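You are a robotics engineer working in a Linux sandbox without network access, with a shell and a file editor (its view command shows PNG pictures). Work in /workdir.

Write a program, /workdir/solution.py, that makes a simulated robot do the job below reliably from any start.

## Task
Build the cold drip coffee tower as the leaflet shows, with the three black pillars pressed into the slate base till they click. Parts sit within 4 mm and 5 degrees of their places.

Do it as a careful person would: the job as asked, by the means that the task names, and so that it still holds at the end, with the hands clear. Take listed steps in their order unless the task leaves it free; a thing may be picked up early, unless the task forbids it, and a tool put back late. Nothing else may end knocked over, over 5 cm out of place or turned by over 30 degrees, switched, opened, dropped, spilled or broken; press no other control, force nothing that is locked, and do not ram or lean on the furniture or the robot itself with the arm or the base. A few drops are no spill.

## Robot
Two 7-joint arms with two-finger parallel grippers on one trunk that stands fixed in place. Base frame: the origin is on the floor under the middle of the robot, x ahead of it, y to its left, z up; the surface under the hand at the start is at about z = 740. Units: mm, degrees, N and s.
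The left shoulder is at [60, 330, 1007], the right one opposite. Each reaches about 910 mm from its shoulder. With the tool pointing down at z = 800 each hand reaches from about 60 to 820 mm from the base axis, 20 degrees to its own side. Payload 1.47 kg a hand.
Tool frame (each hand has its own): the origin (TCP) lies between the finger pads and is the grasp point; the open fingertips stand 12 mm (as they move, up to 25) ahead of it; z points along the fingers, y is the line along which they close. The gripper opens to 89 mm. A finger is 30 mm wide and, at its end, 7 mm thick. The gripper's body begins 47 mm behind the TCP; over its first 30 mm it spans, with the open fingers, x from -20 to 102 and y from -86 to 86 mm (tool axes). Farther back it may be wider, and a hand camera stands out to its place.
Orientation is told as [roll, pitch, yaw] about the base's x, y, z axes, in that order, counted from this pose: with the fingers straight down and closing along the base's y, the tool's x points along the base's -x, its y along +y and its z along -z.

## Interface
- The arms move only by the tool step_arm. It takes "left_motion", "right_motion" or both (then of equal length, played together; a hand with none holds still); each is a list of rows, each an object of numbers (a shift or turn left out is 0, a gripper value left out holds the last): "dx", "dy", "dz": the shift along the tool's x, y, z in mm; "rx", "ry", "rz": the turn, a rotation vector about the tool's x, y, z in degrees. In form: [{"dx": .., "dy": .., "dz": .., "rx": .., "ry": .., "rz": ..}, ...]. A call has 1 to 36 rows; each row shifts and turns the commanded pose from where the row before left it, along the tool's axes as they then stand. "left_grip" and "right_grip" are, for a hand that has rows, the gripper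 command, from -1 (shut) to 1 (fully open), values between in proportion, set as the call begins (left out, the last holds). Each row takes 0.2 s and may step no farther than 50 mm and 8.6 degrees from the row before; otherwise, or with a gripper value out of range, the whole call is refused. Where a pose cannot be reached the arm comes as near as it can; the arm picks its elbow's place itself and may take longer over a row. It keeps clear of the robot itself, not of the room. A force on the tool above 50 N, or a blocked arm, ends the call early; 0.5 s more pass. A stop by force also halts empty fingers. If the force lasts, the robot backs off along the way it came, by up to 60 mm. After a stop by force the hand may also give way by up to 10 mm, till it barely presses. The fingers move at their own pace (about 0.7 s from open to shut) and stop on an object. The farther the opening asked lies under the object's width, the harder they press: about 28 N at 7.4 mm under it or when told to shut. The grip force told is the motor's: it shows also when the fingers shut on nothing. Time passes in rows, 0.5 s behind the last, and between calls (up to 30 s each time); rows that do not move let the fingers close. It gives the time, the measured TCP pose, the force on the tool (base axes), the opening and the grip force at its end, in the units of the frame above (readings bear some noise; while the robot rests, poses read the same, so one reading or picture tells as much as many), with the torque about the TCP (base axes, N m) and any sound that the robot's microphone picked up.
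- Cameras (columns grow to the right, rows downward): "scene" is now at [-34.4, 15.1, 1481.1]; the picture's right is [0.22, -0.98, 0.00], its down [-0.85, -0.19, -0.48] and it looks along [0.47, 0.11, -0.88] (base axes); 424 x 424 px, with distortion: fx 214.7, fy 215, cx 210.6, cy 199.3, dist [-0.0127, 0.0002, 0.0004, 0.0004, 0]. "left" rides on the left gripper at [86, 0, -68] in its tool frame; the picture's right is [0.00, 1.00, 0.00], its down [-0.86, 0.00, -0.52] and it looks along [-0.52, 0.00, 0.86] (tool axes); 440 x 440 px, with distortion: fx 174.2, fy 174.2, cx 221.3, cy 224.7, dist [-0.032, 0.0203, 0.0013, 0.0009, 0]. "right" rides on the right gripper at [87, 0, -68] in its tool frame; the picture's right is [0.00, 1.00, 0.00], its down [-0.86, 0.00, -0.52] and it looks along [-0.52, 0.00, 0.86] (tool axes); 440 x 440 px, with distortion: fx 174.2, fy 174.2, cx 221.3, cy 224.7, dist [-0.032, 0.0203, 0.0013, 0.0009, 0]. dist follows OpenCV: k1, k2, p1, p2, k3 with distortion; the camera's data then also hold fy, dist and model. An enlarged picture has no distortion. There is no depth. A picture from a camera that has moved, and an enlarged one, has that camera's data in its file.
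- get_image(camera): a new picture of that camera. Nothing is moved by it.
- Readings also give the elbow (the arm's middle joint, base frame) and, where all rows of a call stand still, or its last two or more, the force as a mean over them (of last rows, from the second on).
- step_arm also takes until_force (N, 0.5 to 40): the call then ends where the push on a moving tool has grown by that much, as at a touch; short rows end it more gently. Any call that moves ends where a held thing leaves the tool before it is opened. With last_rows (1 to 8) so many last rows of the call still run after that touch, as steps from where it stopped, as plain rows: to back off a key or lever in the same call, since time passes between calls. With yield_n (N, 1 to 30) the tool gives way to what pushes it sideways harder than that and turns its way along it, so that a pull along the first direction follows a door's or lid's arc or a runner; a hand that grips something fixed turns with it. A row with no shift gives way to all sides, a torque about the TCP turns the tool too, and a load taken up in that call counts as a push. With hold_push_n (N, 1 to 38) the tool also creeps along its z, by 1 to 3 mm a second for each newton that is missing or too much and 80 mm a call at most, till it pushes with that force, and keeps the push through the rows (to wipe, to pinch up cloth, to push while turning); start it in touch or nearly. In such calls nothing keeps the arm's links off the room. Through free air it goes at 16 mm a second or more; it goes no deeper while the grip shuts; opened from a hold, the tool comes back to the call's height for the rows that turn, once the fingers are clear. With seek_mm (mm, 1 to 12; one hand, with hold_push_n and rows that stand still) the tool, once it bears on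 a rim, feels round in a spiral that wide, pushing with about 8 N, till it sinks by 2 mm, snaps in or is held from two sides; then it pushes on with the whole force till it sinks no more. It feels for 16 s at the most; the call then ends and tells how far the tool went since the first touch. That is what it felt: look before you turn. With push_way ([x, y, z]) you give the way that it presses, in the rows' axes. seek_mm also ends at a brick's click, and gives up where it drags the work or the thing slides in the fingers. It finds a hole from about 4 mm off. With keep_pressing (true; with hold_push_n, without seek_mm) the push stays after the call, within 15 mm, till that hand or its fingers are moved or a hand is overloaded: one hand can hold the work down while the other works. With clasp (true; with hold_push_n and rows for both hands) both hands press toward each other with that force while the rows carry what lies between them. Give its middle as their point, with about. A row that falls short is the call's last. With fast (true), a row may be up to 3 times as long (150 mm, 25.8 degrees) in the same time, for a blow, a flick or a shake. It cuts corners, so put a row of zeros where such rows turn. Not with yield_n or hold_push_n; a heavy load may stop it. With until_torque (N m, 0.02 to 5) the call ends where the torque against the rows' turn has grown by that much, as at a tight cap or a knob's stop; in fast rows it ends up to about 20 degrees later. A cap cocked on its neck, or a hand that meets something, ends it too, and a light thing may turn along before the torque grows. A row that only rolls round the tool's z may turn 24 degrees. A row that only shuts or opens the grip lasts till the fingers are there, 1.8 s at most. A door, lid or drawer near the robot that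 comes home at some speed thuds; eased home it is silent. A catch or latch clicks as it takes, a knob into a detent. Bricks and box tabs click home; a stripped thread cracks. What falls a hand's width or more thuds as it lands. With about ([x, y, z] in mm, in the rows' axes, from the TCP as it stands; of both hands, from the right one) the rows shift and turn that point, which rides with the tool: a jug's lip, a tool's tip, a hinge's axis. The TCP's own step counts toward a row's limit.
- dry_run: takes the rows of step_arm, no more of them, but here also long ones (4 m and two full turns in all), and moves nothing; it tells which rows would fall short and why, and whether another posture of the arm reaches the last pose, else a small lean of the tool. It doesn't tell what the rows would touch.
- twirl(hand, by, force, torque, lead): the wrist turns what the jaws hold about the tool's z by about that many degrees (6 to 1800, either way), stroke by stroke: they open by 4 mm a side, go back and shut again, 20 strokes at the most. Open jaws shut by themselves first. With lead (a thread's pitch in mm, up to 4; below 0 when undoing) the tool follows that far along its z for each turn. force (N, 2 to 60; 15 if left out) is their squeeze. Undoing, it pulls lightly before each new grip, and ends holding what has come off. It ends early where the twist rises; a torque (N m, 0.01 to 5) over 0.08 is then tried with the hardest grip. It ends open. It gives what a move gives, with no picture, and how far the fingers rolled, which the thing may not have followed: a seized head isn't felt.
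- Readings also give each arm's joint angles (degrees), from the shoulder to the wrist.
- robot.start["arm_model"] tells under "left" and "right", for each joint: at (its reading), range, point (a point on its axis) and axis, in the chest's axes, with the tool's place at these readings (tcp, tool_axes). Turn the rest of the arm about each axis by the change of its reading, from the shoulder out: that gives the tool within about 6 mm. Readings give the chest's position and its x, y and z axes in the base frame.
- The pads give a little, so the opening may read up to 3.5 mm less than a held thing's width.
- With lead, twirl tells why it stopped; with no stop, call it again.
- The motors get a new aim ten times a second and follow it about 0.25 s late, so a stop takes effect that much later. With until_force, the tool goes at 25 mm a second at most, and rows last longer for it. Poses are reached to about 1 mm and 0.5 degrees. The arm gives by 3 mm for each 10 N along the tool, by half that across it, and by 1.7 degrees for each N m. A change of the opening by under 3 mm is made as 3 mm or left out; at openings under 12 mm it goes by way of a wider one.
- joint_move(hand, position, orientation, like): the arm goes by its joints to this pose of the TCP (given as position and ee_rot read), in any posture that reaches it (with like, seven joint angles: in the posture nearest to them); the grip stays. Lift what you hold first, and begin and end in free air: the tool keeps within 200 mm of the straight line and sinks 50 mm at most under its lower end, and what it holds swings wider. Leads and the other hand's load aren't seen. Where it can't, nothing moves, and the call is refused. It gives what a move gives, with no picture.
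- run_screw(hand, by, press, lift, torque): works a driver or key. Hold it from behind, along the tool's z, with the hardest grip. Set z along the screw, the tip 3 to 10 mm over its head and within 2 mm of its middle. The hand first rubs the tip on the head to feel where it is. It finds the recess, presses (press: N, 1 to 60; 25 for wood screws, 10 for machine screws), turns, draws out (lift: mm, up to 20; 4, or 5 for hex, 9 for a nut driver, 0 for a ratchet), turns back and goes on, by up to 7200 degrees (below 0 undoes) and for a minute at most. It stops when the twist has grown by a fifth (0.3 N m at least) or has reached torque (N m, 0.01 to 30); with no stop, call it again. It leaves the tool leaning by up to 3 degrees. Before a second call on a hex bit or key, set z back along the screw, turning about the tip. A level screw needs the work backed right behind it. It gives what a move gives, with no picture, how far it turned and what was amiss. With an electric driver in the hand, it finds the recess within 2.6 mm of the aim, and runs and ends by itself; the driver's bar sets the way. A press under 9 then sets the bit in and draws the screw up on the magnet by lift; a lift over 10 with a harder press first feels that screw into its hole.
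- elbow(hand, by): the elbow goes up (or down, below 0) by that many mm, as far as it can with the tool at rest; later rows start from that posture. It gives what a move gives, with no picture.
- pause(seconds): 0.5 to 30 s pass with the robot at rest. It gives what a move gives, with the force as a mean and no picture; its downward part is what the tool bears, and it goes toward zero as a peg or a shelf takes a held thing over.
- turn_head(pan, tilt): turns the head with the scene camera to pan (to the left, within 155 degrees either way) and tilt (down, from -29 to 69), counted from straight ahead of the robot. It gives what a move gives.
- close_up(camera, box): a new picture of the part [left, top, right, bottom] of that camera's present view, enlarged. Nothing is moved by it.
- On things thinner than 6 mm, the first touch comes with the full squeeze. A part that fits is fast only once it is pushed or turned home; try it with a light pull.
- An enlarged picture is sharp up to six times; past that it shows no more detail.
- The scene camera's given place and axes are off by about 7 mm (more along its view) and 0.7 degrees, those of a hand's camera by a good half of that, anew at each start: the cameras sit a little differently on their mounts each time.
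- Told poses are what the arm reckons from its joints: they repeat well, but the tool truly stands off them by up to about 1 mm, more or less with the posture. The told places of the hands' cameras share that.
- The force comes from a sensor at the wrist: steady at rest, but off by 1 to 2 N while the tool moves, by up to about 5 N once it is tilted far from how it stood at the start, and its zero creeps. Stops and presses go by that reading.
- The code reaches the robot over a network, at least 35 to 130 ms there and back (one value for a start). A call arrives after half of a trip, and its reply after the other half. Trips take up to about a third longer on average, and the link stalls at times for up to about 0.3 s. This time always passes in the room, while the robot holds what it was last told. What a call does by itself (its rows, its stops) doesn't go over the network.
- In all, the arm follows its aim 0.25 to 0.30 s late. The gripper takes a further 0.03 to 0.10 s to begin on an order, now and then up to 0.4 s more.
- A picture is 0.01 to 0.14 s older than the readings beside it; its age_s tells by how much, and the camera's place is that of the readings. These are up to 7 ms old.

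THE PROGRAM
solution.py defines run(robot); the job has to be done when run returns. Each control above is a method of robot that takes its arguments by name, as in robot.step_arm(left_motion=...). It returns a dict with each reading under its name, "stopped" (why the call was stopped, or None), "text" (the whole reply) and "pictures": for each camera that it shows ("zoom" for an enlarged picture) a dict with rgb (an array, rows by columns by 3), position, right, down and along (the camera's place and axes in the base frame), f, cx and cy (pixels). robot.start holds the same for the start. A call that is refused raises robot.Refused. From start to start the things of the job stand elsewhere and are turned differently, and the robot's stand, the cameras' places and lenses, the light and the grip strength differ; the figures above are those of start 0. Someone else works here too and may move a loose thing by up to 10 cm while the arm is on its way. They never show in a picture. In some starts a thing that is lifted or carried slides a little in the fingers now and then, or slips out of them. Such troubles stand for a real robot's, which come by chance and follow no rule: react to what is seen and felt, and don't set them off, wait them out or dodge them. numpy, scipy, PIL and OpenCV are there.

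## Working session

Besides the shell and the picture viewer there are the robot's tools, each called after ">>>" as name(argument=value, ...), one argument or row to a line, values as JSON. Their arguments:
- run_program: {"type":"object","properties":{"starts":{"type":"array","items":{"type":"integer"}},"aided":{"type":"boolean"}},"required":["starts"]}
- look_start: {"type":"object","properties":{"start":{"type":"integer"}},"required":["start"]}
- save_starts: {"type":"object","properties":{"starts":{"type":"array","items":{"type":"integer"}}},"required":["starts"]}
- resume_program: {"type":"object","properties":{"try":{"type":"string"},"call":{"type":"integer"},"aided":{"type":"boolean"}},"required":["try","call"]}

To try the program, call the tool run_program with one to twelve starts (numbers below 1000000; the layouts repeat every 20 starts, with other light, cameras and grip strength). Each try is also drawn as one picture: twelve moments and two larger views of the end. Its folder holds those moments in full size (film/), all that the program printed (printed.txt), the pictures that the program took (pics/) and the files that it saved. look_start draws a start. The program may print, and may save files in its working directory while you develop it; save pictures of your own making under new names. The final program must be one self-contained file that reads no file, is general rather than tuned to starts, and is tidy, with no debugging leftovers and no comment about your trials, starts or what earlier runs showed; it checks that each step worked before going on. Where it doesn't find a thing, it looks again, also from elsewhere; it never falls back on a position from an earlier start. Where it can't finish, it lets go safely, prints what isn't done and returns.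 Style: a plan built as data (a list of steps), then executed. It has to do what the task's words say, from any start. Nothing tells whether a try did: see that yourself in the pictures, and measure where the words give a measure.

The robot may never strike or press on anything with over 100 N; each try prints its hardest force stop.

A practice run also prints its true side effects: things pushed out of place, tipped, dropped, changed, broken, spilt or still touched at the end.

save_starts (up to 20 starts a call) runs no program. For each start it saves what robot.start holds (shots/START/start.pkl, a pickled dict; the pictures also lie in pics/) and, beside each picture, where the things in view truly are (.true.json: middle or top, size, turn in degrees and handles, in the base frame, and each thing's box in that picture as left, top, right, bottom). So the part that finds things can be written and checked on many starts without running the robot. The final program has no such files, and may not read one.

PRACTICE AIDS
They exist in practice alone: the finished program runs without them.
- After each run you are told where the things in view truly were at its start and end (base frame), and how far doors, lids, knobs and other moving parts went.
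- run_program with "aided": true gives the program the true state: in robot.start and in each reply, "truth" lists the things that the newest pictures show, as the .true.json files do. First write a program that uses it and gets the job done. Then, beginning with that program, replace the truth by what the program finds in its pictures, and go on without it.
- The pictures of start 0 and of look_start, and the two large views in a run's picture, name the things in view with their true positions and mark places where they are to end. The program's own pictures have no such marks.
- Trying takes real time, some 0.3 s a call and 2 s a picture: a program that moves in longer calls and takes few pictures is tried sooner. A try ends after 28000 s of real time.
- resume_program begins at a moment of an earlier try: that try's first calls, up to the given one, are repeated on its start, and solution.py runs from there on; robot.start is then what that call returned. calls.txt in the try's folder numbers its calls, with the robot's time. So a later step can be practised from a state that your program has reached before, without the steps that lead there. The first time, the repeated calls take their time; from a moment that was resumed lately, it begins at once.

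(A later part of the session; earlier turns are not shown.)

```bash
cd /workdir && cat src/a_head.py src/b_shapes.py src/c_arm.py
```

```text
"""Builds the cold drip coffee tower with two arms. Lengths are in mm, angles in degrees, forces in N."""
from dataclasses import dataclass, replace
from functools import cached_property, lru_cache
from itertools import product

import cv2
import numpy as np
from scipy.ndimage import map_coordinates
from scipy.optimize import least_squares
from scipy.spatial.transform import Rotation


class Failure(Exception):
    """Something did not work out; the step it belongs to may be tried again."""


class Gone(Failure):
    """A thing is nowhere on the table, so it is no use trying again."""


# ---------------------------------------------------------------- poses (4 x 4 matrices)

def shift(x=0.0, y=0.0, z=0.0):
    pose = np.eye(4)
    pose[:3, 3] = x, y, z
    return pose


def turn(x=0.0, y=0.0, z=0.0):
    """The pose that turns by a rotation vector."""
    pose = np.eye(4)
    pose[:3, :3] = Rotation.from_rotvec([x, y, z], degrees=True).as_matrix()
    return pose


def raised(pose, by):
    return shift(z=by) @ pose


def displacements(changes):
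    """A pose for each row of three shifts and a rotation vector."""
    poses = np.tile(np.eye(4), (len(changes), 1, 1))
    poses[:, :3, 3], poses[:, :3, :3] = changes[:, :3], Rotation.from_rotvec(changes[:, 3:], degrees=True).as_matrix()
    return poses


def inverse(pose):
    return np.linalg.inv(pose)


def apply(pose, points):
    """The points as one pose, or each of a stack of poses, carries them."""
    points = np.asarray(points, float)
    origin = pose[..., :3, 3] if points.ndim == 1 else pose[..., None, :3, 3]
    return points @ np.swapaxes(pose[..., :3, :3], -1, -2) + origin


def rotation_vector(pose):
    return Rotation.from_matrix(pose[..., :3, :3]).as_rotvec(degrees=True)


def length(vectors):
    return np.linalg.norm(vectors, axis=-1)


def unit(vectors):
    return vectors / np.maximum(length(vectors)[..., None], 1e-9)


def distance(a, b):
    return float(length(a[:3, 3] - b[:3, 3]))


def bearing(vectors):
    return np.degrees(np.arctan2(vectors[..., 1], vectors[..., 0]))


def wrapped(angle):
    return (angle + 180) % 360 - 180


def tilt(pose):
    return np.degrees(np.arccos(np.clip(pose[..., 2, 2], -1, 1)))


def upright(pose):
    """The pose with its place and yaw, but without its tilt."""
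    return shift(*pose[:3, 3]) @ turn(z=bearing(pose[:3, 0]))


def blend(a, b, share):
    """The pose at a share of the straight way from a to b."""
    pose = a @ turn(*rotation_vector(inverse(a) @ b) * share)
    pose[:3, 3] = a[:3, 3] + (b[:3, 3] - a[:3, 3]) * share
    return pose


FINGERS_DOWN = turn(y=180)


def tool_turn(heading, lean):
    """Fingers down with the camera on the side of the heading, then leant so that they point that way."""
    return turn(z=heading + 180) @ turn(y=lean) @ FINGERS_DOWN


def heading_of(tools):
    """Where the camera's side of the hand points once the fingers are swung straight down."""
    return np.degrees(np.arctan2(tools[..., 1, 0] + tools[..., 0, 1], tools[..., 0, 0] - tools[..., 1, 1]))
# ---------------------------------------------------------------- what the things are like

TABLE = 740.0


@dataclass(frozen=True)
class Solid:
    """An upright prism with round corners; without straight sides it is a cylinder."""
    low: float
    high: float
    radius: float
    colour: str = ""
    straight: tuple = (0.0, 0.0)
    centre: tuple = (0.0, 0.0)
    bevel: float = 0.0

    def side_distance(self, points):
        """How far the points lie outside of the outline, seen from above."""
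        over = np.abs(points[..., :2] - self.centre) - self.straight
        return length(np.maximum(over, 0)) + np.minimum(over.max(-1), 0) - self.radius

    def outline(self, z, density, inset=0.0):
        """Evenly spaced points all round at a height, with the outline's direction at each."""
        angles = np.linspace(0, 2 * np.pi, 1441)
        outward = np.stack([np.cos(angles + 1e-6), np.sin(angles + 1e-6)], 1)
        ring = self.centre + np.sign(outward) * self.straight + (self.radius - inset) * outward
        along = np.r_[0, np.cumsum(length(np.diff(ring, axis=0)))]
        count = int(density * np.sqrt(along[-1]))
        at = (np.arange(count) + 0.5) / count * along[-1]
        points, ahead = (np.stack([np.interp(s, along, ring[:, 0]), np.interp(s, along, ring[:, 1]),
                                   np.full(count, float(z))], 1) for s in (at, at + 0.01))
        return points, unit(ahead - points)

    def hides(self, points, eye):
        """Which of the points it hides from the eye."""
        middle = np.array([*self.centre, (self.low + self.high - self.bevel) / 2])
        half = np.array([*np.add(self.straight, self.radius), (self.high - self.bevel - self.low) / 2]) - 0.2
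        start, ray = points - middle, eye - points + 1e-9
        one, other = (-half - start) / ray, (half - start) / ray
        enters = np.maximum(np.minimum(one, other).max(-1), 0)
        leaves = np.minimum(np.maximum(one, other).min(-1), 1)
        nearest = np.clip(-(start * ray)[..., :2].sum(-1) / (ray * ray)[..., :2].sum(-1), enters, leaves)
        return (enters < leaves) & (self.side_distance(points + nearest[..., None] * ray) < -0.15)


def block(x, y, z, colour="", radius=0.0):
    """The solid that spans three ranges."""
    return Solid(*z, radius, colour, ((x[1] - x[0]) / 2 - radius, (y[1] - y[0]) / 2 - radius),
                 (sum(x) / 2, sum(y) / 2))


def circle(z, radius, centre=(0.0, 0.0)):
    return Solid(z, z, radius, centre=centre)


@dataclass(frozen=True)
class Kind:
    """A kind of thing. `marks` are outlines that show on it besides the edges of its solids. The fingertips go to
    `grip`, where it is `width` thick, opened wider by `room`. It enters its seat with the point at height `foot`,
    lies `packed` over the table in its holder, and may rest tilted by about `wobble`."""
    name: str
    solids: tuple
    marks: tuple = ()
    width: float = 0.0
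    grip: tuple = (0.0, 0.0, 0.0)
    room: float = 24.0
    foot: float = 0.0
    packed: float = 8.0
    wobble: float = 1.0
    flank_step: float = 3.0

    @cached_property
    def round(self):
        return not any(any(solid.straight) for solid in self.solids)

    @cached_property
    def height(self):
        return max(solid.high for solid in self.solids)

    @cached_property
    def overlap(self):
        """How much of its height lies between the fingers."""
        return self.height - self.grip[2]

    @cached_property
    def radius(self):
        return max(solid.radius + length(np.abs(solid.centre) + solid.straight) for solid in self.solids)

    @cached_property
    def skin(self):
        """Points on its surface."""
        return np.vstack([solid.outline(z, 1.8)[0] for solid in self.solids
                          for z in np.linspace(solid.low, solid.high, 2 + int(solid.high - solid.low) // 20)])

    @cached_property
    def edges(self):
        """Points on its edges, with the edge's direction at each."""
        outlines = [(mark, mark.high, 0) for mark in self.marks]
        for solid in self.solids:
            outlines += [(solid, solid.low, 0), (solid, solid.high - solid.bevel, 0)]
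            outlines += [(solid, solid.high, solid.bevel)] * (solid.bevel > 0)
        return [np.vstack(each) for each in zip(*(solid.outline(z, 3.5, inset) for solid, z, inset in outlines))]

    @cached_property
    def paint(self):
        """Points on each coloured solid, with their colour."""
        return [(solid.colour, solid.outline(solid.high - solid.bevel if solid.radius > 12 or not self.round else z, 0.6, 2)[0])
                for solid in self.solids if solid.colour in COLOURS
                for z in np.arange(solid.high - 2, solid.low, -20)]

    def contours(self, eyes, every):
        """For each place of an eye: points on the edges and flanks, their directions, and which of them face it."""
        points, directions = (np.tile(each, (len(eyes), 1, 1)) for each in self.edges)
        for solid in self.solids:
            heights = np.arange(solid.low + 1.5, solid.high - solid.bevel - 1, self.flank_step)
            if self.round and len(heights) * self.flank_step > 6:
                aside = np.arccos(np.minimum(solid.radius / length(eyes[:, :2]), 1))
                angles = np.radians(bearing(eyes))[:, None] + aside[:, None] * np.repeat([1, -1], len(heights))
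                flanks = np.stack(np.broadcast_arrays(solid.radius * np.cos(angles), solid.radius * np.sin(angles),
                                                      np.tile(heights, 2)), -1)
                points = np.hstack([points, flanks])
                directions = np.hstack([directions, np.broadcast_to([0.0, 0.0, 1.0], flanks.shape)])
        return points[:, ::every], directions[:, ::every], ~self.hides(points[:, ::every], eyes[:, None])

    def hides(self, points, eye):
        hidden = np.zeros(points.shape[:-1], bool)
        for solid in self.solids:
            if solid.colour not in CLEAR:
                hidden |= solid.hides(points, eye)
        return hidden


# The logarithms of red / green, blue / green and green, and how much each of them may vary.
COLOURS = {
    "bamboo": ((0.16, -0.34, 5.1), (0.09, 0.11, 0.4)),
    "black": ((0.15, -0.30, 2.9), (0.30, 0.40, 0.6)),
    "blue": ((-0.28, 0.14, 4.3), (0.18, 0.20, 0.6)),
    "brass": ((0.36, -0.80, 4.5), (0.18, 0.28, 0.8)),
    "grounds": ((0.28, -0.16, 3.5), (0.14, 0.16, 0.4)),
    "slate": ((-0.03, 0.07, 4.2), (0.09, 0.10, 0.6)),
    "teal": ((-0.20, -0.17, 4.3), (0.25, 0.18, 0.7)),
    "walnut": ((0.38, -0.25, 4.2), (0.12, 0.15, 0.6)),
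    "white": ((0.02, -0.03, 5.3), (0.09, 0.10, 0.5)),
}
CLEAR = ("air", "glass", "teal", "blue")
PILLAR_SPOTS = ((-62.0, -22.0), (62.0, -22.0), (0.0, 56.0))

BASE = Kind("slate base", (block((-85, 85), (-65, 80), (0, 24), "slate", 4), Solid(24, 30, 34, "brass")),
            (circle(30, 31), block((-30.2, 30.2), (-57.3, -45.2), (24, 24.3)), *(circle(24, 5.3, spot) for spot in PILLAR_SPOTS)),
            packed=0, wobble=0.1)
DECK = Kind("walnut deck", (block((-77, 77), (-40, 71), (0, 10), "walnut", 10),),
            (circle(10, 20.7), *(circle(10, 5.8, spot) for spot in PILLAR_SPOTS)),
            width=50, grip=(0, 46, 1), room=16, packed=20, wobble=0.5)
BLACK_PILLAR = Kind("black pillar", (Solid(0, 12, 5, "brass"), Solid(12, 107, 8.9, "black", bevel=0.4),
                                     Solid(107, 130, 5, "brass", bevel=2)), width=18, grip=(0, 0, 72), packed=10)
BRASS_PILLAR = Kind("brass pillar", (Solid(0, 85, 9, "brass", bevel=0.5), Solid(85, 99, 5, "brass", bevel=2.2)),
                    width=18, grip=(0, 0, 42))
BEAKER = Kind("glass beaker", (Solid(0, 61.5, 29, "glass"), Solid(61.5, 67.5, 29.5, "teal")),
              (circle(4, 27), circle(68, 27), *(circle(z, 29.2) for z in (21, 34, 47))), width=58, grip=(0, 0, 44), room=20)
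CUP = Kind("grounds cup", (Solid(0, 22, 20, "grounds"), Solid(22, 27, 27, "brass"), Solid(27, 67, 24, "glass"),
                           Solid(27, 50, 21.4, "grounds")), (circle(67, 22),), width=48, grip=(0, 0, 44), room=20, packed=24)
SCREEN = Kind("drip screen", (Solid(0, 3, 20.5, "white"), Solid(3, 26, 6, "white", bevel=2)), width=12, grip=(0, 0, 16), wobble=4)
TANK = Kind("water tank", (Solid(0, 14, 5, "brass"), Solid(14, 34, 20, "blue"), Solid(34, 96, 30, "blue")),
            (circle(37.5, 27.6), circle(96, 28)), width=60, grip=(0, 0, 70), room=20, foot=25, packed=12)
LID = Kind("tank lid", (Solid(0, 7, 27, "walnut"), Solid(7, 13, 30, "walnut", bevel=2), Solid(13, 31, 8, "brass", bevel=3)),
           width=16, grip=(0, 0, 17), wobble=4)

BOARD = block((-160, 160), (-125, 125), (0, 8), "bamboo", 12)
PEG_BOARD = Kind("bamboo peg board", (BOARD, block((-24, 150), (-118, -50), (8, 46), "bamboo")))
RACK_BOARD = Kind("bamboo rack board", (BOARD,))
HOLDER = Kind("pillar holder", (Solid(0, 13, 11, "air"),))
CLUTTER = Kind("parts not yet made out", (block((-175, 175), (-140, 140), (0, 140), "air"),))
LEAFLET = Kind("leaflet", tuple(block((15 * n, 400), (-500, 500), (0, 30 * n + 30), "air") for n in range(9)))
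TABLE_TOP = Kind("table", (block((0, 2000), (-2000, 2000), (-30, 0)),))
KITS = {RACK_BOARD: (BLACK_PILLAR,) * 3 + (DECK,) * 2, PEG_BOARD: (BRASS_PILLAR,) * 3 + (CUP, TANK, LID, SCREEN, BEAKER)}


@dataclass(eq=False)
class Thing:
    kind: Kind
    pose: np.ndarray

    def point(self, z):
        return apply(self.pose, (0, 0, z))

    @property
    def middle(self):
        return self.point(self.kind.height / 2)

    def shadows(self):
        """Upright prisms that cover the thing from above, each with the pose of its frame."""
        for solid in self.kind.solids:
            if any(solid.straight):
                top = apply(self.pose, solid.outline(solid.high, 1)[0])[:, 2].max()
                frame = upright(self.pose)
                yield frame, Solid(0, top - frame[2, 3], solid.radius, "", solid.straight, solid.centre)
            else:
                a, b = self.point(solid.low), self.point(solid.high)
                top = abs(b - a)[2] / 2 + solid.radius * length(self.pose[:2, 2])
                yield (shift(*(a + b) / 2) @ turn(z=bearing(b - a)),
                       Solid(0, top, solid.radius, "", (length((b - a)[:2]) / 2, 0)))


def gaps(points, things, within):
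    """For each prism near the points: how far they are beside it, and how far above it."""
    flat = points.reshape(-1, 3)
    low, high = flat.min(0), flat.max(0)
    for thing in things:
        for frame, solid in thing.shadows():
            if solid.side_distance(apply(inverse(frame), (low + high) / 2)) < length((high - low)[:2]) / 2 + within:
                local = apply(inverse(frame), flat).reshape(points.shape)
                yield solid.side_distance(local), local[..., 2] - solid.high


def clearance(points, things, most=100.0):
    """The least room round each set of points as it comes straight down to where it is."""
    least = np.full(len(points), most)
    for beside, above in gaps(points, things, most):
        least = np.minimum(least, np.maximum(beside, above).min(-1))
    return least


def lift_needed(points, things, margin):
    """How far each set of points has to rise to pass over the things."""
    lift = np.zeros(len(points))
    for beside, above in gaps(points, things, margin):
        lift = np.maximum(lift, np.where(beside < margin, margin - above, 0).max(-1))
    return lift


# ---------------------------------------------------------------- what the hand is like

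def fingertip(opening):
    """How far the fingertips stand ahead of the TCP."""
    return float(np.sqrt(55 ** 2 - max(opening / 2 - 9, 0) ** 2) - 30)


@lru_cache
def hand_blocks(opening):
    tip, inner = fingertip(opening), opening / 2
    finger = [((-15, 15), (inner, inner + 7), (tip - 42, tip)),
              ((-8, 8), (inner, inner + 13), (tip - 45, tip - 9)),
              ((-16, 16), (inner, inner + 24), (tip - 58, tip - 34)),
              ((-16, 16), (inner, inner + 48), (tip - 90, tip - 56))]
    mirrored = [(x, (-y[1], -y[0]), z) for x, y, z in finger]
    body = [((-22, 22), (-48, 48), (-80, -47)), ((-37, 37), (-52, 52), (-150, -75)),
            ((-58, -30), (-20, 20), (-120, -80)), ((-48, 48), (-48, 48), (-200, -140))]
    camera = [((30, 104), (-25, 25), (-110, -52))]
    return tuple(block(*spans) for spans in finger + mirrored + body + camera)


@lru_cache
def hand_skin(opening):
    """Points on the hand's edges and front faces, in the tool's frame."""
    points = []
    for solid in hand_blocks(opening):
        spacing = 7 if solid.high > -25 else 14
        spans = [(c - s, c + s) for c, s in zip(solid.centre, solid.straight)] + [(solid.low, solid.high)]
        grid = np.array(list(product(*(np.linspace(a, b, 2 + int((b - a) / spacing)) for a, b in spans))))
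        on_face = np.isclose(grid[..., None], spans).any(-1)
        points.append(grid[(on_face.sum(1) > 1) | np.isclose(grid[:, 2], solid.high)])
    return np.vstack(points)


def grasp_pose(kind, spin, lean, higher=0.0):
    """The tool's pose in a part's frame. A leaning hand takes the part near its fingers' lower corner."""
    toward_corner = max(0.0, 15 - 4 / np.sin(np.radians(max(abs(lean), 1)))) * np.sign(lean)
    return raised(shift(*kind.grip), higher) @ tool_turn(spin, lean) @ shift(toward_corner, 0, -fingertip(kind.width))


def side_grasp(kind, spin, lean, lower):
    """The tool's pose in a round part's frame to hold it from the side, below where it is usually taken."""
    beyond_axis = min(kind.radius - 2.5, 14) - 15 * abs(np.cos(np.radians(lean)))
    depth = beyond_axis / abs(np.sin(np.radians(lean))) - fingertip(2 * kind.radius)
    return shift(z=max(kind.grip[2] - 23 - lower, 2)) @ tool_turn(spin, lean) @ shift(z=depth)


def is_sideways(grasp):
    return tilt(grasp) < 125


def jaw_width(kind, grasp):
    return 2 * kind.radius if is_sideways(grasp) else kind.width


def jaw_opening(kind, grasp):
    return round(jaw_width(kind, grasp) + (14 if is_sideways(grasp) else kind.room))


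def room_between_hands(kind, given, grasps):
    """For each grasp, the least room to a hand that holds the part, as the one comes down its axis and the other leaves."""
    giver = hand_skin(jaw_opening(kind, given))
    points = np.vstack([apply(shift(z=-ahead) @ given @ shift(z=-back), giver) for ahead, back in ((0, 0), (35, 0), (0, 50))])
    points = apply(inverse(grasps), points)
    return np.min([np.maximum(solid.side_distance(points), np.maximum(solid.low - points[..., 2], points[..., 2] - solid.high))
                   for solid in hand_blocks(jaw_opening(kind, grasps[0]))], axis=(0, 2))
# ---------------------------------------------------------------- an arm

STILL = {"dz": 0.0}
SLIDE = 14.0


class Arm:
    """One arm: its readings, a model of its joints, and its moves. `aim` is the pose that it was last told,
    `load` the thing in its hand, `hold` that thing's pose in the tool's frame, `gripped` the opening that goes with it,
    and `source` the tool's pose for putting it back."""

    def __init__(self, robot, side):
        self.robot, self.side = robot, side
        model, chest = robot.start["arm_model"][side], np.array(robot.start["chest position"])
        self.model_joints, self.limits = np.array(model["at"]), np.array(model["range"])
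        self.pivots, self.axes = np.array(model["point"]) + chest, unit(np.array(model["axis"]))
        self.model_pose = shift(*(model["tcp"] + chest))
        self.model_pose[:3, :3] = Rotation.from_matrix(np.transpose(model["tool_axes"])).as_matrix()
        self.shoulder = self.pivots[0]
        self.inward = -np.sign(self.shoulder[1])
        self.load = self.hold = self.gripped = self.source = None
        self.clicked = False
        self.read(robot.start)
        self.aim = self.pose
        self.camera = Camera(robot, self)

    def read(self, reply):
        def value(name):
            return np.array(reply[f"{self.side}_{name}"], float)

        self.pose = shift(*value("position"))
        self.pose[:3, :3] = Rotation.from_euler("xyz", value("ee_rot"), degrees=True).as_matrix() @ FINGERS_DOWN[:3, :3]
        self.joints, self.opening = value("joint angles"), float(value("opening"))
        self.force = value("ft_force")
        self.clicked |= "snap" in reply.get("text", "")
        if self.load:
            self.load.pose = self.pose @ self.hold
        return reply

    def step(self, rows, **options):
        return self.read(self.robot.step_arm(**{f"{self.side}_motion": rows}, **options))

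    def forward(self, joints):
        """The tool's poses, and the joints' pivots and axes, for a stack of joint angles."""
        carried = np.tile(np.eye(4), (len(joints), 1, 1))
        pivots, axes = [], []
        for pivot, axis, angles in zip(self.pivots, self.axes, (joints - self.model_joints).T):
            pivots.append(apply(carried, pivot))
            axes.append(carried[:, :3, :3] @ axis)
            carried[:, :3, :3] = carried[:, :3, :3] @ Rotation.from_rotvec(np.outer(angles, axis), True).as_matrix()
            carried[:, :3, 3] = pivots[-1] - carried[:, :3, :3] @ pivot
        return carried @ self.model_pose, np.stack(pivots, 1), np.stack(axes, 1)

    def postures(self, poses):
        """Joint angles with the elbow up for a stack of poses, the joints' pivots, and how awkward each posture is."""
        joints = np.tile([0.0, 20, 0, 90, 0, 90, 0], (len(poses), 1))
        joints[:, 0] = bearing(poses[:, :3, 3] - self.shoulder) * self.axes[0, 2]
        joints[:, 6] = self.twist(poses) * -np.sign(self.axes[6] @ self.model_pose[:3, 2])
        free = [0, 1, 3, 4, 5, 6]
        for _ in range(25):
            reached, pivots, axes = self.forward(joints)
            error = np.hstack([(poses[:, :3, 3] - reached[:, :3, 3]) / 300,
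                               np.radians(rotation_vector(poses @ inverse(reached)))])
            effect = np.concatenate([np.cross(axes, reached[:, None, :3, 3] - pivots) / 300, axes], 2)[:, free]
            change = np.linalg.solve(effect @ effect.swapaxes(1, 2) + 1e-3 * np.eye(6), effect @ error[..., None])
            joints[:, free] += np.clip(np.degrees(change[..., 0]), -15, 15)
        spare = np.minimum(joints - self.limits[:, 0], self.limits[:, 1] - joints).min(1)
        stretch = length(pivots[:, 5] - self.shoulder)
        strain = (np.maximum(stretch - 590, 0) / 20) ** 2 + (np.maximum(40 - spare, 0) / 15) ** 2
        strain += (np.maximum(40 - joints[:, 5], 0) / 12) ** 2 + (joints[:, 4] / 45) ** 2
        strain[(length(error) > 0.003) | (spare < 2) | (stretch > 640) | (poses[:, 0, 3] < 240)] = np.inf
        return joints, pivots, strain

    def twist(self, poses):
        """How far the camera's side of the hand is turned from pointing away from the shoulder."""
        return wrapped(heading_of(poses) - bearing(poses[..., :3, 3] - self.shoulder))

    def facing_out(self, place, lean):
        return shift(*place) @ tool_turn(bearing(place - self.shoulder), lean)

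    def straight_way(self, goal):
        """Poses from the aim to the goal; the hand turns the way round that its last joint allows."""
        start = self.aim
        outward = bearing(np.array([start, goal])[:, :3, 3] - self.shoulder)
        yaw = self.twist(goal) - self.twist(start) + outward[1] - outward[0]
        unturned = shift(*goal[:3, 3]) @ turn(z=-yaw) @ shift(*-goal[:3, 3]) @ goal
        way = []
        for share in np.linspace(0, 1, 2 + int(distance(start, goal) / 15 + abs(yaw) / 6)):
            pose = blend(start, unturned, share)
            pose[:3, :3] = turn(z=yaw * share)[:3, :3] @ pose[:3, :3]
            way.append(pose)
        return np.array(way)

    def rows(self, poses, pace):
        """Rows from the aim through the poses, none longer than the pace."""
        poses = [self.aim, *poses]
        rows_to = np.cumsum([0] + [max(distance(a, b) / pace, length(rotation_vector(inverse(a) @ b)) / min(pace, 8), 1e-6)
                                   for a, b in zip(poses, poses[1:])])
        places = np.interp(np.linspace(0, rows_to[-1], int(rows_to[-1]) + 2), rows_to, np.arange(len(poses)))
        legs = np.minimum(places.astype(int), len(poses) - 2)
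        way = [blend(poses[leg], poses[leg + 1], place - leg) for leg, place in zip(legs, places)]
        steps = [inverse(a) @ b for a, b in zip(way, way[1:])]
        return [dict(zip(("dx", "dy", "dz", "rx", "ry", "rz"), map(float, (*step[:3, 3], *rotation_vector(step)))))
                for step in steps]

    def move(self, *poses, pace=30.0, **options):
        """Goes through the poses, and tells what stopped the move, if anything did."""
        rows = self.rows(poses, pace) + [STILL]
        for part in np.array_split(rows, -(-len(rows) // 36)):
            reply = self.step(list(part), **options)
            stopped = reply["stopped"] or ("out of reach" if "out of reach" in reply["text"] else None)
            if stopped:
                break
        self.aim = self.pose if stopped else poses[-1]
        if self.load and self.opening < self.gripped - 4:
            raise Failure(f"the {self.load.kind.name} has slipped")
        return stopped

    def go(self, *poses, pace=30.0, **options):
        """A move through free air."""
        stopped = self.move(*poses, pace=pace, **options)
        if distance(self.pose, poses[-1]) > 4:
            self.aim = self.pose
            raise Failure(f"the {self.side} arm did not get through ({stopped or 'it fell short'})")

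    def correction(self, wanted, gain=1.0):
        """The aim that makes up for how far the tool stands off the wanted pose."""
        return self.aim @ blend(np.eye(4), inverse(self.pose) @ wanted, gain)

    def settle(self, wanted, point):
        """Brings a point that rides with the tool over its wanted place, as nearly as the arm's coarse steps allow."""
        for _ in range(3):
            error = (apply(wanted, point) - apply(self.pose, point))[:2]
            if length(error) < 0.6:
                return
            self.move(shift(*0.8 * error) @ self.aim, pace=4)

    @property
    def foot(self):
        """The point with which the load enters its seat, in the tool's frame."""
        return apply(self.hold, (0, 0, self.load.kind.foot))

    def gap(self, pose):
        return self.pose[2, 3] - pose[2, 3]

    def push(self, seated, force):
        """Presses the load straight down till it clicks or the force is reached. As the arm bends, it is kept upright."""
        line = shift(*(apply(self.pose, self.foot) - apply(seated, self.foot))[:2]) @ seated
        while self.force[2] < force and self.gap(line) > -4 and not self.clicked:
            if self.move(raised(self.correction(raised(line, self.gap(line)), 0.7), -2), pace=6):
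                return
        if self.clicked:
            self.move(raised(self.correction(raised(line, self.gap(line)), 0.7), -2.5), pace=6)

    def seek(self):
        """Feels round for a hole under the load."""
        reply = self.step([STILL] * 5, hold_push_n=6, seek_mm=4, push_way=(-self.aim[2, :3]).tolist())
        if not reply["stopped"]:
            self.move(raised(self.aim, 5), pace=3)
        self.aim = self.pose

    def rest(self):
        self.read(self.robot.pause(seconds=1))

    def grip(self, opening):
        self.step([STILL], **{f"{self.side}_grip": float(np.clip(opening / 44.5 - 1, -1, 1))})

    def release(self):
        kind, self.load = self.load.kind, None
        self.grip(jaw_opening(kind, self.hold))

    def swing_to(self, pose):
        """Goes by the joints to the elbow-up posture of a pose in free air."""
        turned = Rotation.from_matrix((pose @ FINGERS_DOWN)[:3, :3]).as_euler("xyz", degrees=True)
        self.read(self.robot.joint_move(hand=self.side, position=pose[:3, 3].tolist(), orientation=turned.tolist(),
                                        like=self.postures(pose[None])[0][0].tolist()))
        self.aim = pose

    def load_space(self):
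        """Points on the load as it was last seen, and as it would be after sliding down in the fingers."""
        return np.vstack([apply(raised(self.load.pose, -slide), self.load.kind.skin) for slide in (0, SLIDE)])

    def skin(self):
        """Points round the hand and what it holds, in the tool's frame."""
        points = hand_skin(round(self.opening))
        return np.vstack([points, apply(inverse(self.pose), self.load_space())]) if self.load else points
```

```bash
cd /workdir && cat src/d_view.py src/e_fit.py src/f_scene.py
```

```text
# ---------------------------------------------------------------- pictures

def camera_pose(picture):
    """The camera's told pose: x to the right of the picture, y down it, z along the view."""
    pose = shift(*picture["position"])
    axes = np.transpose([picture["right"], picture["down"], picture["along"]])
    pose[:3, :3] = Rotation.from_matrix(axes).as_matrix()
    return pose


class Camera:
    """A hand's camera. `error` is how it truly sits against where it is told to be."""

    def __init__(self, robot, arm):
        self.robot, self.arm = robot, arm
        self.lens = robot.start["pictures"][arm.side]
        self.mount = inverse(arm.pose) @ camera_pose(self.lens)
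        self.error = np.eye(4)

    def look(self, points):
        """An enlarged picture that holds the points."""
        local = apply(inverse(self.arm.pose @ self.mount @ self.error), points)
        pixels = local[:, :2] / np.maximum(local[:, 2:], 20) * self.lens["f"] + (self.lens["cx"], self.lens["cy"])
        size = len(self.lens["rgb"])
        pixels = np.clip(pixels, 0, size)
        half = float(np.clip(np.ptp(pixels, axis=0).max() / 2 + 8, size / 10, size / 2))
        u, v = np.clip((pixels.min(0) + pixels.max(0)) / 2, half, size - half).tolist()
        reply = self.robot.close_up(camera=self.arm.side, box=[u - half, v - half, u + half, v + half])
        return View(self, reply["pictures"]["zoom"])

    def look_at(self, *things):
        return self.look(np.vstack([apply(thing.pose, thing.kind.skin) for thing in things]))


class View:
    """A picture with all that is needed to say where a point shows in it. Pixels are complex: column + row * i."""

    def __init__(self, camera, picture):
        self.camera, self.told = camera, camera_pose(picture)
        self.focal, self.centre = picture["f"], complex(picture["cx"], picture["cy"])
        self.rgb = np.asarray(picture["rgb"], np.float32)
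        self.hand = Thing(Kind("hand", hand_blocks(round(camera.arm.opening))[:-1]), self.told @ inverse(camera.mount))
        self.edges = self.find_edges()
        self.maps, self.unexplained = {}, np.ones(self.edges.shape, np.float32)

    @property
    def pose(self):
        return self.told @ self.camera.error

    def project(self, points):
        local = apply(inverse(self.pose), points)
        return (local[..., 0] + 1j * local[..., 1]) / np.maximum(local[..., 2], 1) * self.focal + self.centre

    def find_edges(self):
        """On the crest of each edge, the square of its normal; it fades for edges that are soft or lost in the grain."""
        smooth = cv2.GaussianBlur(self.rgb, (0, 0), 1.0)
        slopes = cv2.Sobel(smooth, cv2.CV_32F, 1, 0) + 1j * cv2.Sobel(smooth, cv2.CV_32F, 0, 1)
        squares = (slopes ** 2).sum(2)
        strength, normals = np.sqrt(np.abs(squares)), np.exp(0.5j * np.angle(squares))
        rows, columns = np.indices(strength.shape)
        beside = [map_coordinates(strength, [rows + way * normals.imag, columns + way * normals.real], order=1)
                  for way in (-1, 1, -2.5, 2.5)]
        sharpness = np.maximum(strength - np.minimum(*beside[2:]), 0) * (strength >= np.maximum(*beside[:2]))
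        grain = 3 * np.percentile(strength, 35) + 1
        return (normals ** 2 * sharpness ** 2 / (sharpness ** 2 + grain ** 2)).astype(np.complex64)

    def leave_out(self, things):
        """Blanks the small solid things that are known, so that they are not taken for another."""
        for thing in things:
            for solid in thing.kind.solids if thing.kind.round else ():
                rims = apply(thing.pose, np.vstack([solid.outline(z, 2, -1.5)[0] for z in (solid.low - 1.5, solid.high + 1.5)]))
                if solid.colour not in CLEAR and self.in_sight(rims, []).any():
                    corners = self.project(rims)
                    cv2.fillConvexPoly(self.unexplained, cv2.convexHull(np.int32(np.c_[corners.real, corners.imag].round())), 0)
        self.edges, self.maps = self.edges * self.unexplained, {}

    def pixels_for(self, millimetres, poses):
        return round(millimetres * self.focal / length(poses[:, :3, 3] - self.pose[:3, 3]).mean())

    def edge_match(self, pixels, normals, spread):
        """From -1 to 1: whether there is an edge with that normal within about `spread` pixels."""
        if spread not in self.maps:
            real, imaginary = (cv2.GaussianBlur(part, (0, 0), spread) for part in (self.edges.real, self.edges.imag))
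            self.maps[spread] = (real + 1j * imaginary) * 2.5 * spread
        found = map_coordinates(self.maps[spread], [pixels.imag, pixels.real], order=1)
        return np.clip((found / normals ** 2).real, -1, 1)

    def colour_match(self, pixels, colour, spread):
        """From 0 to 1: whether the colour shows within `spread` pixels."""
        if (colour, spread) not in self.maps:
            red, green, blue = np.log(cv2.GaussianBlur(self.rgb, (0, 0), 0.8) + 4).transpose(2, 0, 1)
            usual, variation = COLOURS[colour]
            likeness = np.exp(-length((np.dstack([red - green, blue - green, green]) - usual) / variation) ** 2 / 2)
            self.maps[colour, spread] = cv2.dilate(likeness * self.unexplained, np.ones((2 * spread + 1,) * 2))
        return map_coordinates(self.maps[colour, spread], [pixels.imag, pixels.real], order=0)

    def contours(self, kind, poses, every=1):
        """Where a kind's contours would show for each pose: points, pixels, normals, and which face the camera."""
        points, directions, facing = kind.contours(apply(inverse(poses), self.pose[:3, 3]), every)
        points, ahead = apply(poses, points), apply(poses, points + 0.1 * directions)
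        pixels = self.project(points)
        return points, pixels, 1j * np.exp(1j * np.angle(self.project(ahead) - pixels)), facing

    def in_sight(self, points, others):
        """Which points lie in the picture, and not behind the hand or the other things."""
        pixels = self.project(points)
        free = (np.minimum(pixels.real, pixels.imag) > 3) & (np.maximum(pixels.real, pixels.imag) < len(self.rgb) - 4)
        for other in [self.hand, *others]:
            back = inverse(other.pose)
            free &= ~other.kind.hides(apply(back, points), apply(back, self.pose[:3, 3]))
        return free
# ---------------------------------------------------------------- finding a shape in pictures

@dataclass
class Match:
    """A pose, the share of its contours in sight that the pictures bear out, how many points are in sight,
    and how well the colours agree."""
    pose: np.ndarray
    share: float
    seen: int
    colour: float


@dataclass
class Search:
    """Looks for a kind near guessed poses. `slack` holds a guess's likely errors: three shifts and three turns,
    along and about the axes of `pivot`, a pose in the thing's own frame; left out, it lies level at the thing's middle."""
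    kind: Kind
    views: list
    slack: tuple
    others: list = ()
    pivot: np.ndarray = None

    def varied(self, guesses, amounts):
        return guesses @ self.pivot @ displacements(amounts * self.slack) @ inverse(self.pivot)

    def colour_scores(self, poses, tolerance):
        return np.mean([view.colour_match(view.project(apply(poses, points)), colour, view.pixels_for(tolerance, poses) + 1).mean(1)
                        for view in self.views for colour, points in self.kind.paint], 0)

    def edge_scores(self, poses, tolerance, masks):
        found, expected, every = 0, 0, 3 if tolerance > 1 else 1
        for view, mask in zip(self.views, masks):
            _, pixels, normals, facing = view.contours(self.kind, poses, every)
            shown = facing & mask[:, ::every]
            matches = view.edge_match(pixels, normals, max(1, view.pixels_for(tolerance, poses)))
            found, expected = found + (matches * shown).sum(1), expected + shown.sum(1)
        return found / (expected + 1)

    def run(self, *guesses):
        """Splits the ranges of error ever finer, following only the likeliest poses, and fits the best one."""
        guesses, self.slack = np.array(guesses), np.array(self.slack, float)
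        if self.pivot is None:
            self.pivot = inverse(guesses[0]) @ shift(*apply(guesses[0], (0, 0, self.kind.height / 2)))
        if self.kind.round and tilt(guesses[0]) < 20:
            self.slack[5] = 0
        masks = [view.in_sight(view.contours(self.kind, guesses[:1])[0], self.others) | (len(guesses) > 1) for view in self.views]
        skin = apply(inverse(self.pivot), self.kind.skin)
        levers = [np.radians(length(np.cross(axis, skin)).max()) for axis in np.eye(3)]
        reach = self.slack * (1, 1, 1, *levers)
        amounts, ranges = np.zeros((len(guesses), 6)), np.full(6, 2.0)
        while True:
            tolerance = (ranges * reach).max()
            if len(amounts) > 150 or tolerance < 0.7:
                poses = self.varied(guesses, amounts)
                scores = 0.3 * self.colour_scores(poses, tolerance) - 0.004 * length(amounts) ** 2
                likely = np.argsort(-scores)[:20000]
                for batch in np.array_split(likely, 1 + len(likely) // 1000):
                    scores[batch] += self.edge_scores(poses[batch], 0.7 * tolerance, masks)
                best = likely[np.argsort(-scores[likely])[:150]]
                guesses, amounts = guesses[best], amounts[best]
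            if tolerance < 0.7:
                return self.fit(guesses[0], amounts[0])
            widest = (ranges * reach).argmax()
            ranges[widest] /= 3
            steps = np.outer([-2, 0, 2], np.eye(6)[widest] * ranges)
            guesses, amounts = np.repeat(guesses, 3, 0), (amounts[:, None] + steps).reshape(-1, 6)

    def fit(self, guess, amounts):
        """Draws the contours onto the nearest edges, by weighted least squares."""
        steps = np.linspace(-2, 2, 33)
        for window in np.geomspace(1.0, 0.3, 6):
            pose = self.varied(guess, amounts[None])
            frame = pose[0] @ self.pivot
            information, pull, matched = np.eye(6), -amounts, []
            for view in self.views:
                points, pixels, normals, facing = view.contours(self.kind, pose)
                shown = facing & view.in_sight(points, self.others)
                points, pixels, normals = points[shown], pixels[shown], normals[shown]
                scale = view.focal / apply(inverse(view.pose), points)[:, 2]
                offsets = np.outer(np.maximum(window * scale, 1.2), steps)
                matches = view.edge_match(pixels[:, None] + offsets * normals[:, None], normals[:, None], 0.8)
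                matches = np.maximum(matches, 0) * np.exp(-steps ** 2 / 2)
                misses = offsets[np.arange(len(points)), matches.argmax(1)] / scale
                across = np.stack([((view.project(points + axis) - pixels) / normals).real / scale
                                   for axis in frame[:3, :3].T], 1)
                effects = np.hstack([across, np.radians(np.cross(apply(inverse(frame), points), across))]) * self.slack
                weighted = effects.T * matches.max(1) ** 2
                information, pull = information + weighted @ effects, pull + weighted @ misses
                matched.extend(matches.max(1))
            amounts = amounts + np.linalg.solve(information, pull)
        pose = self.varied(guess, amounts[None])
        return Match(pose[0], sum(matched) / (len(matched) + 5), len(matched), self.colour_scores(pose, 0)[0])


def grid(centre, spans, step):
    """Poses that cover a rectangle round a pose, in that pose's plane."""
    along, across = (np.arange(-span, span + step, step) for span in spans)
    return centre @ displacements(np.array([(x, y, 0, 0, 0, 0) for x in along for y in across]))


def turned(poses, angles):
    """Each of the poses, turned about its upright axis by each of the angles."""
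    return (poses[:, None] @ np.array([turn(z=angle) for angle in angles])).reshape(-1, 4, 4)
# ---------------------------------------------------------------- what is where

SURE = 0.33


class Scene:
    """The things on the table, as far as the pictures have told."""

    def __init__(self):
        self.table, self.base = Thing(TABLE_TOP, shift(z=TABLE)), None
        self.boards, self.parts, self.fixtures = [], [], []

    def besides(self, *left_out):
        things = [self.table, self.base, *self.boards, *self.parts, *self.fixtures]
        return [thing for thing in things if thing not in left_out]

    def board_of(self, arm):
        return min(self.boards, key=lambda board: arm.inward * board.pose[1, 3])

    def ground(self, points, *left_out):
        """The height of the topmost flat thing at each point."""
        flat = [thing for thing in self.besides(*left_out) if not thing.kind.round and thing.kind not in (LEAFLET, CLUTTER)]
        return TABLE + lift_needed((points * (1, 1, 0) + (0, 0, TABLE))[:, None], flat, 0)

    # -- the first survey

    def find_furniture(self, views):
        """Finds the two boards and the base between them. The leaflet stands somewhere behind them."""
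        def wood(pose):
            points = grid(raised(pose, 30), (140, 100), 10)[:, :3, 3]
            return max(view.colour_match(view.project(points), "walnut", 0).mean() for view in views)

        places, plates = grid(shift(560, 0, TABLE), (250, 600), 16), []
        for _ in KITS:
            match = Search(RACK_BOARD, views, (4, 4, 1, 0, 0, 1.5)).run(*turned(places, range(0, 180, 6)))
            if match.share < SURE:
                raise Failure("a board is not to be seen")
            plates.append(raised(match.pose, TABLE - match.pose[2, 3]))
            places = places[BOARD.side_distance(apply(inverse(match.pose), places[:, :3, 3])) > 240]
        between = shift(*np.mean(plates, 0)[:3, 3])
        match = Search(BASE, views, (2.5, 2.5, 1, 0, 0, 2.5)).run(*turned(grid(between, (200, 160), 10), range(0, 360, 10)))
        if match.share < 0.25:
            raise Failure("the base is not to be seen")
        self.base, self.parts = Thing(BASE, raised(match.pose, TABLE - match.pose[2, 3])), []
        self.boards = [Thing(kind, pose) for kind, pose in zip((PEG_BOARD, RACK_BOARD), sorted(plates, key=wood))]
        self.fixtures = [Thing(LEAFLET, shift(175) @ between), *(Thing(CLUTTER, pose) for pose in plates)]

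    def calibrate(self, views):
        """Works out how a camera sits on its hand, and where the base is, from several views of the base."""
        camera, points = views[0].camera, BASE.solids[0].outline(24, 0.5)[0]

        def misses(change):
            camera.error, moved = displacements(change.reshape(2, 6))
            placed = apply(guess @ moved, points)
            errors = np.ravel([(view.project(placed) - pixels) / view.focal * distance(view.pose, guess) for view, pixels in shown])
            return np.r_[errors.real, errors.imag, change / (4, 4, 4, 0.5, 0.5, 0.5, 50, 50, 0.5, 0.1, 0.1, 20)]

        for slack, needed in (((8, 8, 4, 0.4, 0.4, 1.5), 2), ((3, 3, 2, 0.4, 0.4, 1), 3)):
            guess = self.base.pose
            matches = [Search(BASE, [view], slack).run(guess) for view in views]
            shown = [(view, view.project(apply(match.pose, points))) for view, match in zip(views, matches) if match.share > 0.55]
            if len(shown) < needed:
                raise Failure("the base is not where it seemed to be")
            camera.error, moved = displacements(least_squares(misses, np.zeros(12), loss="soft_l1").x.reshape(2, 6))
            self.base.pose = guess @ moved

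    def find_kit(self, board, views):
        """Finds the parts that come on a board."""
        match = Search(RACK_BOARD, views, (5, 5, 0, 0, 0, 1)).run(board.pose)
        found = []
        for kind in KITS[board.kind]:
            places = grid(raised(board.pose, kind.packed), *(((230, 195), 6) if kind.round else ((130, 90), 10)))
            guesses = self.vacant(kind, places if kind.round else turned(places, range(0, 360, 10)), found)
            best = self.best_of(kind, views, guesses, 1.5 * kind.wobble, found)
            if best.share < SURE or best.colour < 0.12:
                raise Failure(f"a {kind.name} is not to be seen")
            found.append(Thing(kind, best.pose))
        self.fixtures = [thing for thing in self.fixtures if thing.kind is not CLUTTER or distance(thing.pose, board.pose) > 1]
        self.fixtures += [Thing(HOLDER, upright(part.pose)) for part in found if part.kind in (BLACK_PILLAR, BRASS_PILLAR)]
        board.pose = match.pose if match.share > SURE else board.pose
        for part in found:
            if part.kind is CUP and apply(inverse(board.pose), part.middle)[1] > 0:
                board.pose = board.pose @ turn(z=180)
        self.parts += found
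        for part in found:
            self.bring_to_rest(part)

    # -- searching

    def vacant(self, kind, poses, parts):
        """The poses at which a thing would not stand inside one of the parts."""
        middles = apply(poses, (0, 0, kind.height / 2))
        free = np.ones(len(poses), bool)
        for part in parts:
            if part.kind.round == kind.round:
                free &= length((middles - part.middle)[:, :2]) > min(kind.radius, part.kind.radius, 50) + 10
        return poses[free]

    def best_of(self, kind, views, guesses, wobble, others):
        """What the views bear out best near a grid of guesses."""
        aside = 1.5 if kind.round else 2.5
        return Search(kind, views, (aside, aside, 1.5 + wobble / 4, wobble, wobble, 3), others).run(*guesses)

    def bring_to_rest(self, thing):
        """A thing that seems all but upright, on the ground or in its holder, is taken to be just so."""
        levels = np.array([TABLE + thing.kind.packed, *self.ground(thing.middle[None], thing)])
        level = levels[(np.abs(levels - thing.pose[2, 3]) + (0, 1.5)).argmin()]
        if tilt(thing.pose) < 2 + thing.kind.wobble / 2 and abs(level - thing.pose[2, 3]) < 4:
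            thing.pose = upright(shift(*thing.middle[:2], level) @ turn(z=bearing(thing.pose[:3, 0])))

    def best_lying(self, kind, views, guesses, others):
        """A round thing on its side is found by its flanks; its ends then tell which way round it lies."""
        rough = self.best_of(replace(kind, flank_step=kind.radius / 11), views, guesses, 7, others).pose
        ways = product((rough, rough @ shift(z=kind.height) @ turn(y=180)), range(-16, 17, 4))
        return Search(kind, views, (1,) * 6, others).run(*(way @ shift(z=along) for way, along in ways))

    def sightings(self, thing, views, centre, span):
        """Where a thing that was moved or has fallen may be, the likeliest first: below its last place, or round a centre."""
        def resting(lean):
            leaning = turn(y=lean) @ shift(z=-kind.height / 2)
            headings = range(0, 360, 12) if lean or not kind.round else (0,)
            return turned(places, headings) @ raised(leaning, -apply(leaning, kind.skin)[:, 2].min())

        kind, others, parts = thing.kind, self.besides(thing), [part for part in self.parts if part is not thing]
        for view in views:
            view.leave_out(parts)
        places = grid(shift(*centre), (span, span), 6 if kind.round else 10)
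        places[:, 2, 3] = self.ground(places[:, :3, 3], thing)
        below = np.vstack([grid(shift(z=-fall), (12, 12), 6) for fall in range(0, 160, 8)]) @ thing.pose
        choices = [below, *(self.vacant(kind, resting(lean), parts) for lean in ((0, 30, 130) if kind.round else (0,)))]
        matches = [self.best_of(kind, views, guesses, 0.1 if kind is BASE else 7, others) for guesses in choices if len(guesses)]
        matches += [self.best_lying(kind, views, resting(lean), others) for lean in (60, 90) if kind.round]
        return sorted(matches, key=lambda match: -match.share * min(match.seen / 200, 1) - match.colour / 2)

    # -- close looks

    def measure(self, arm, things):
        """Refines the things' poses from a close picture. Returns those that are in sight, but not where they should be."""
        view, missing = arm.camera.look_at(*things), []
        for thing in things:
            slack = (3, 3, 0.7, thing.kind.wobble, thing.kind.wobble, 1)
            match = Search(thing.kind, [view], slack, self.besides(thing)).run(thing.pose)
            if match.share > SURE:
                thing.pose = match.pose
            elif match.seen > 25 or len(things) == 1:
                missing.append(thing)
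        return missing

    def measure_load(self, arm):
        """Finds how the load sits in the fingers: it may have slid or swung between them."""
        def near(pose, slack=(2.5, 0.8, 1.5, 0.5, 2.5, 0.5)):
            return Search(load.kind, [view], slack, pivot=inverse(pose) @ pads).run(pose)

        load, view = arm.load, arm.camera.look(arm.load_space())
        pads = arm.pose @ shift(z=fingertip(arm.opening) - 12)
        match = near(load.pose)
        others = [near(raised(load.pose, -slide), (3, 0.8, 3, 1.5, 8, 0.5)) for slide in np.arange(0, load.kind.overlap, 7)]
        other = near(near(max(others, key=lambda other: other.share).pose).pose)
        match, arm.gripped = other if other.share > match.share + 0.04 else match, arm.opening
        if match.share > SURE:
            load.pose, hold = match.pose, inverse(arm.pose) @ match.pose
            arm.source, arm.hold = arm.source @ arm.hold @ inverse(hold), hold
```

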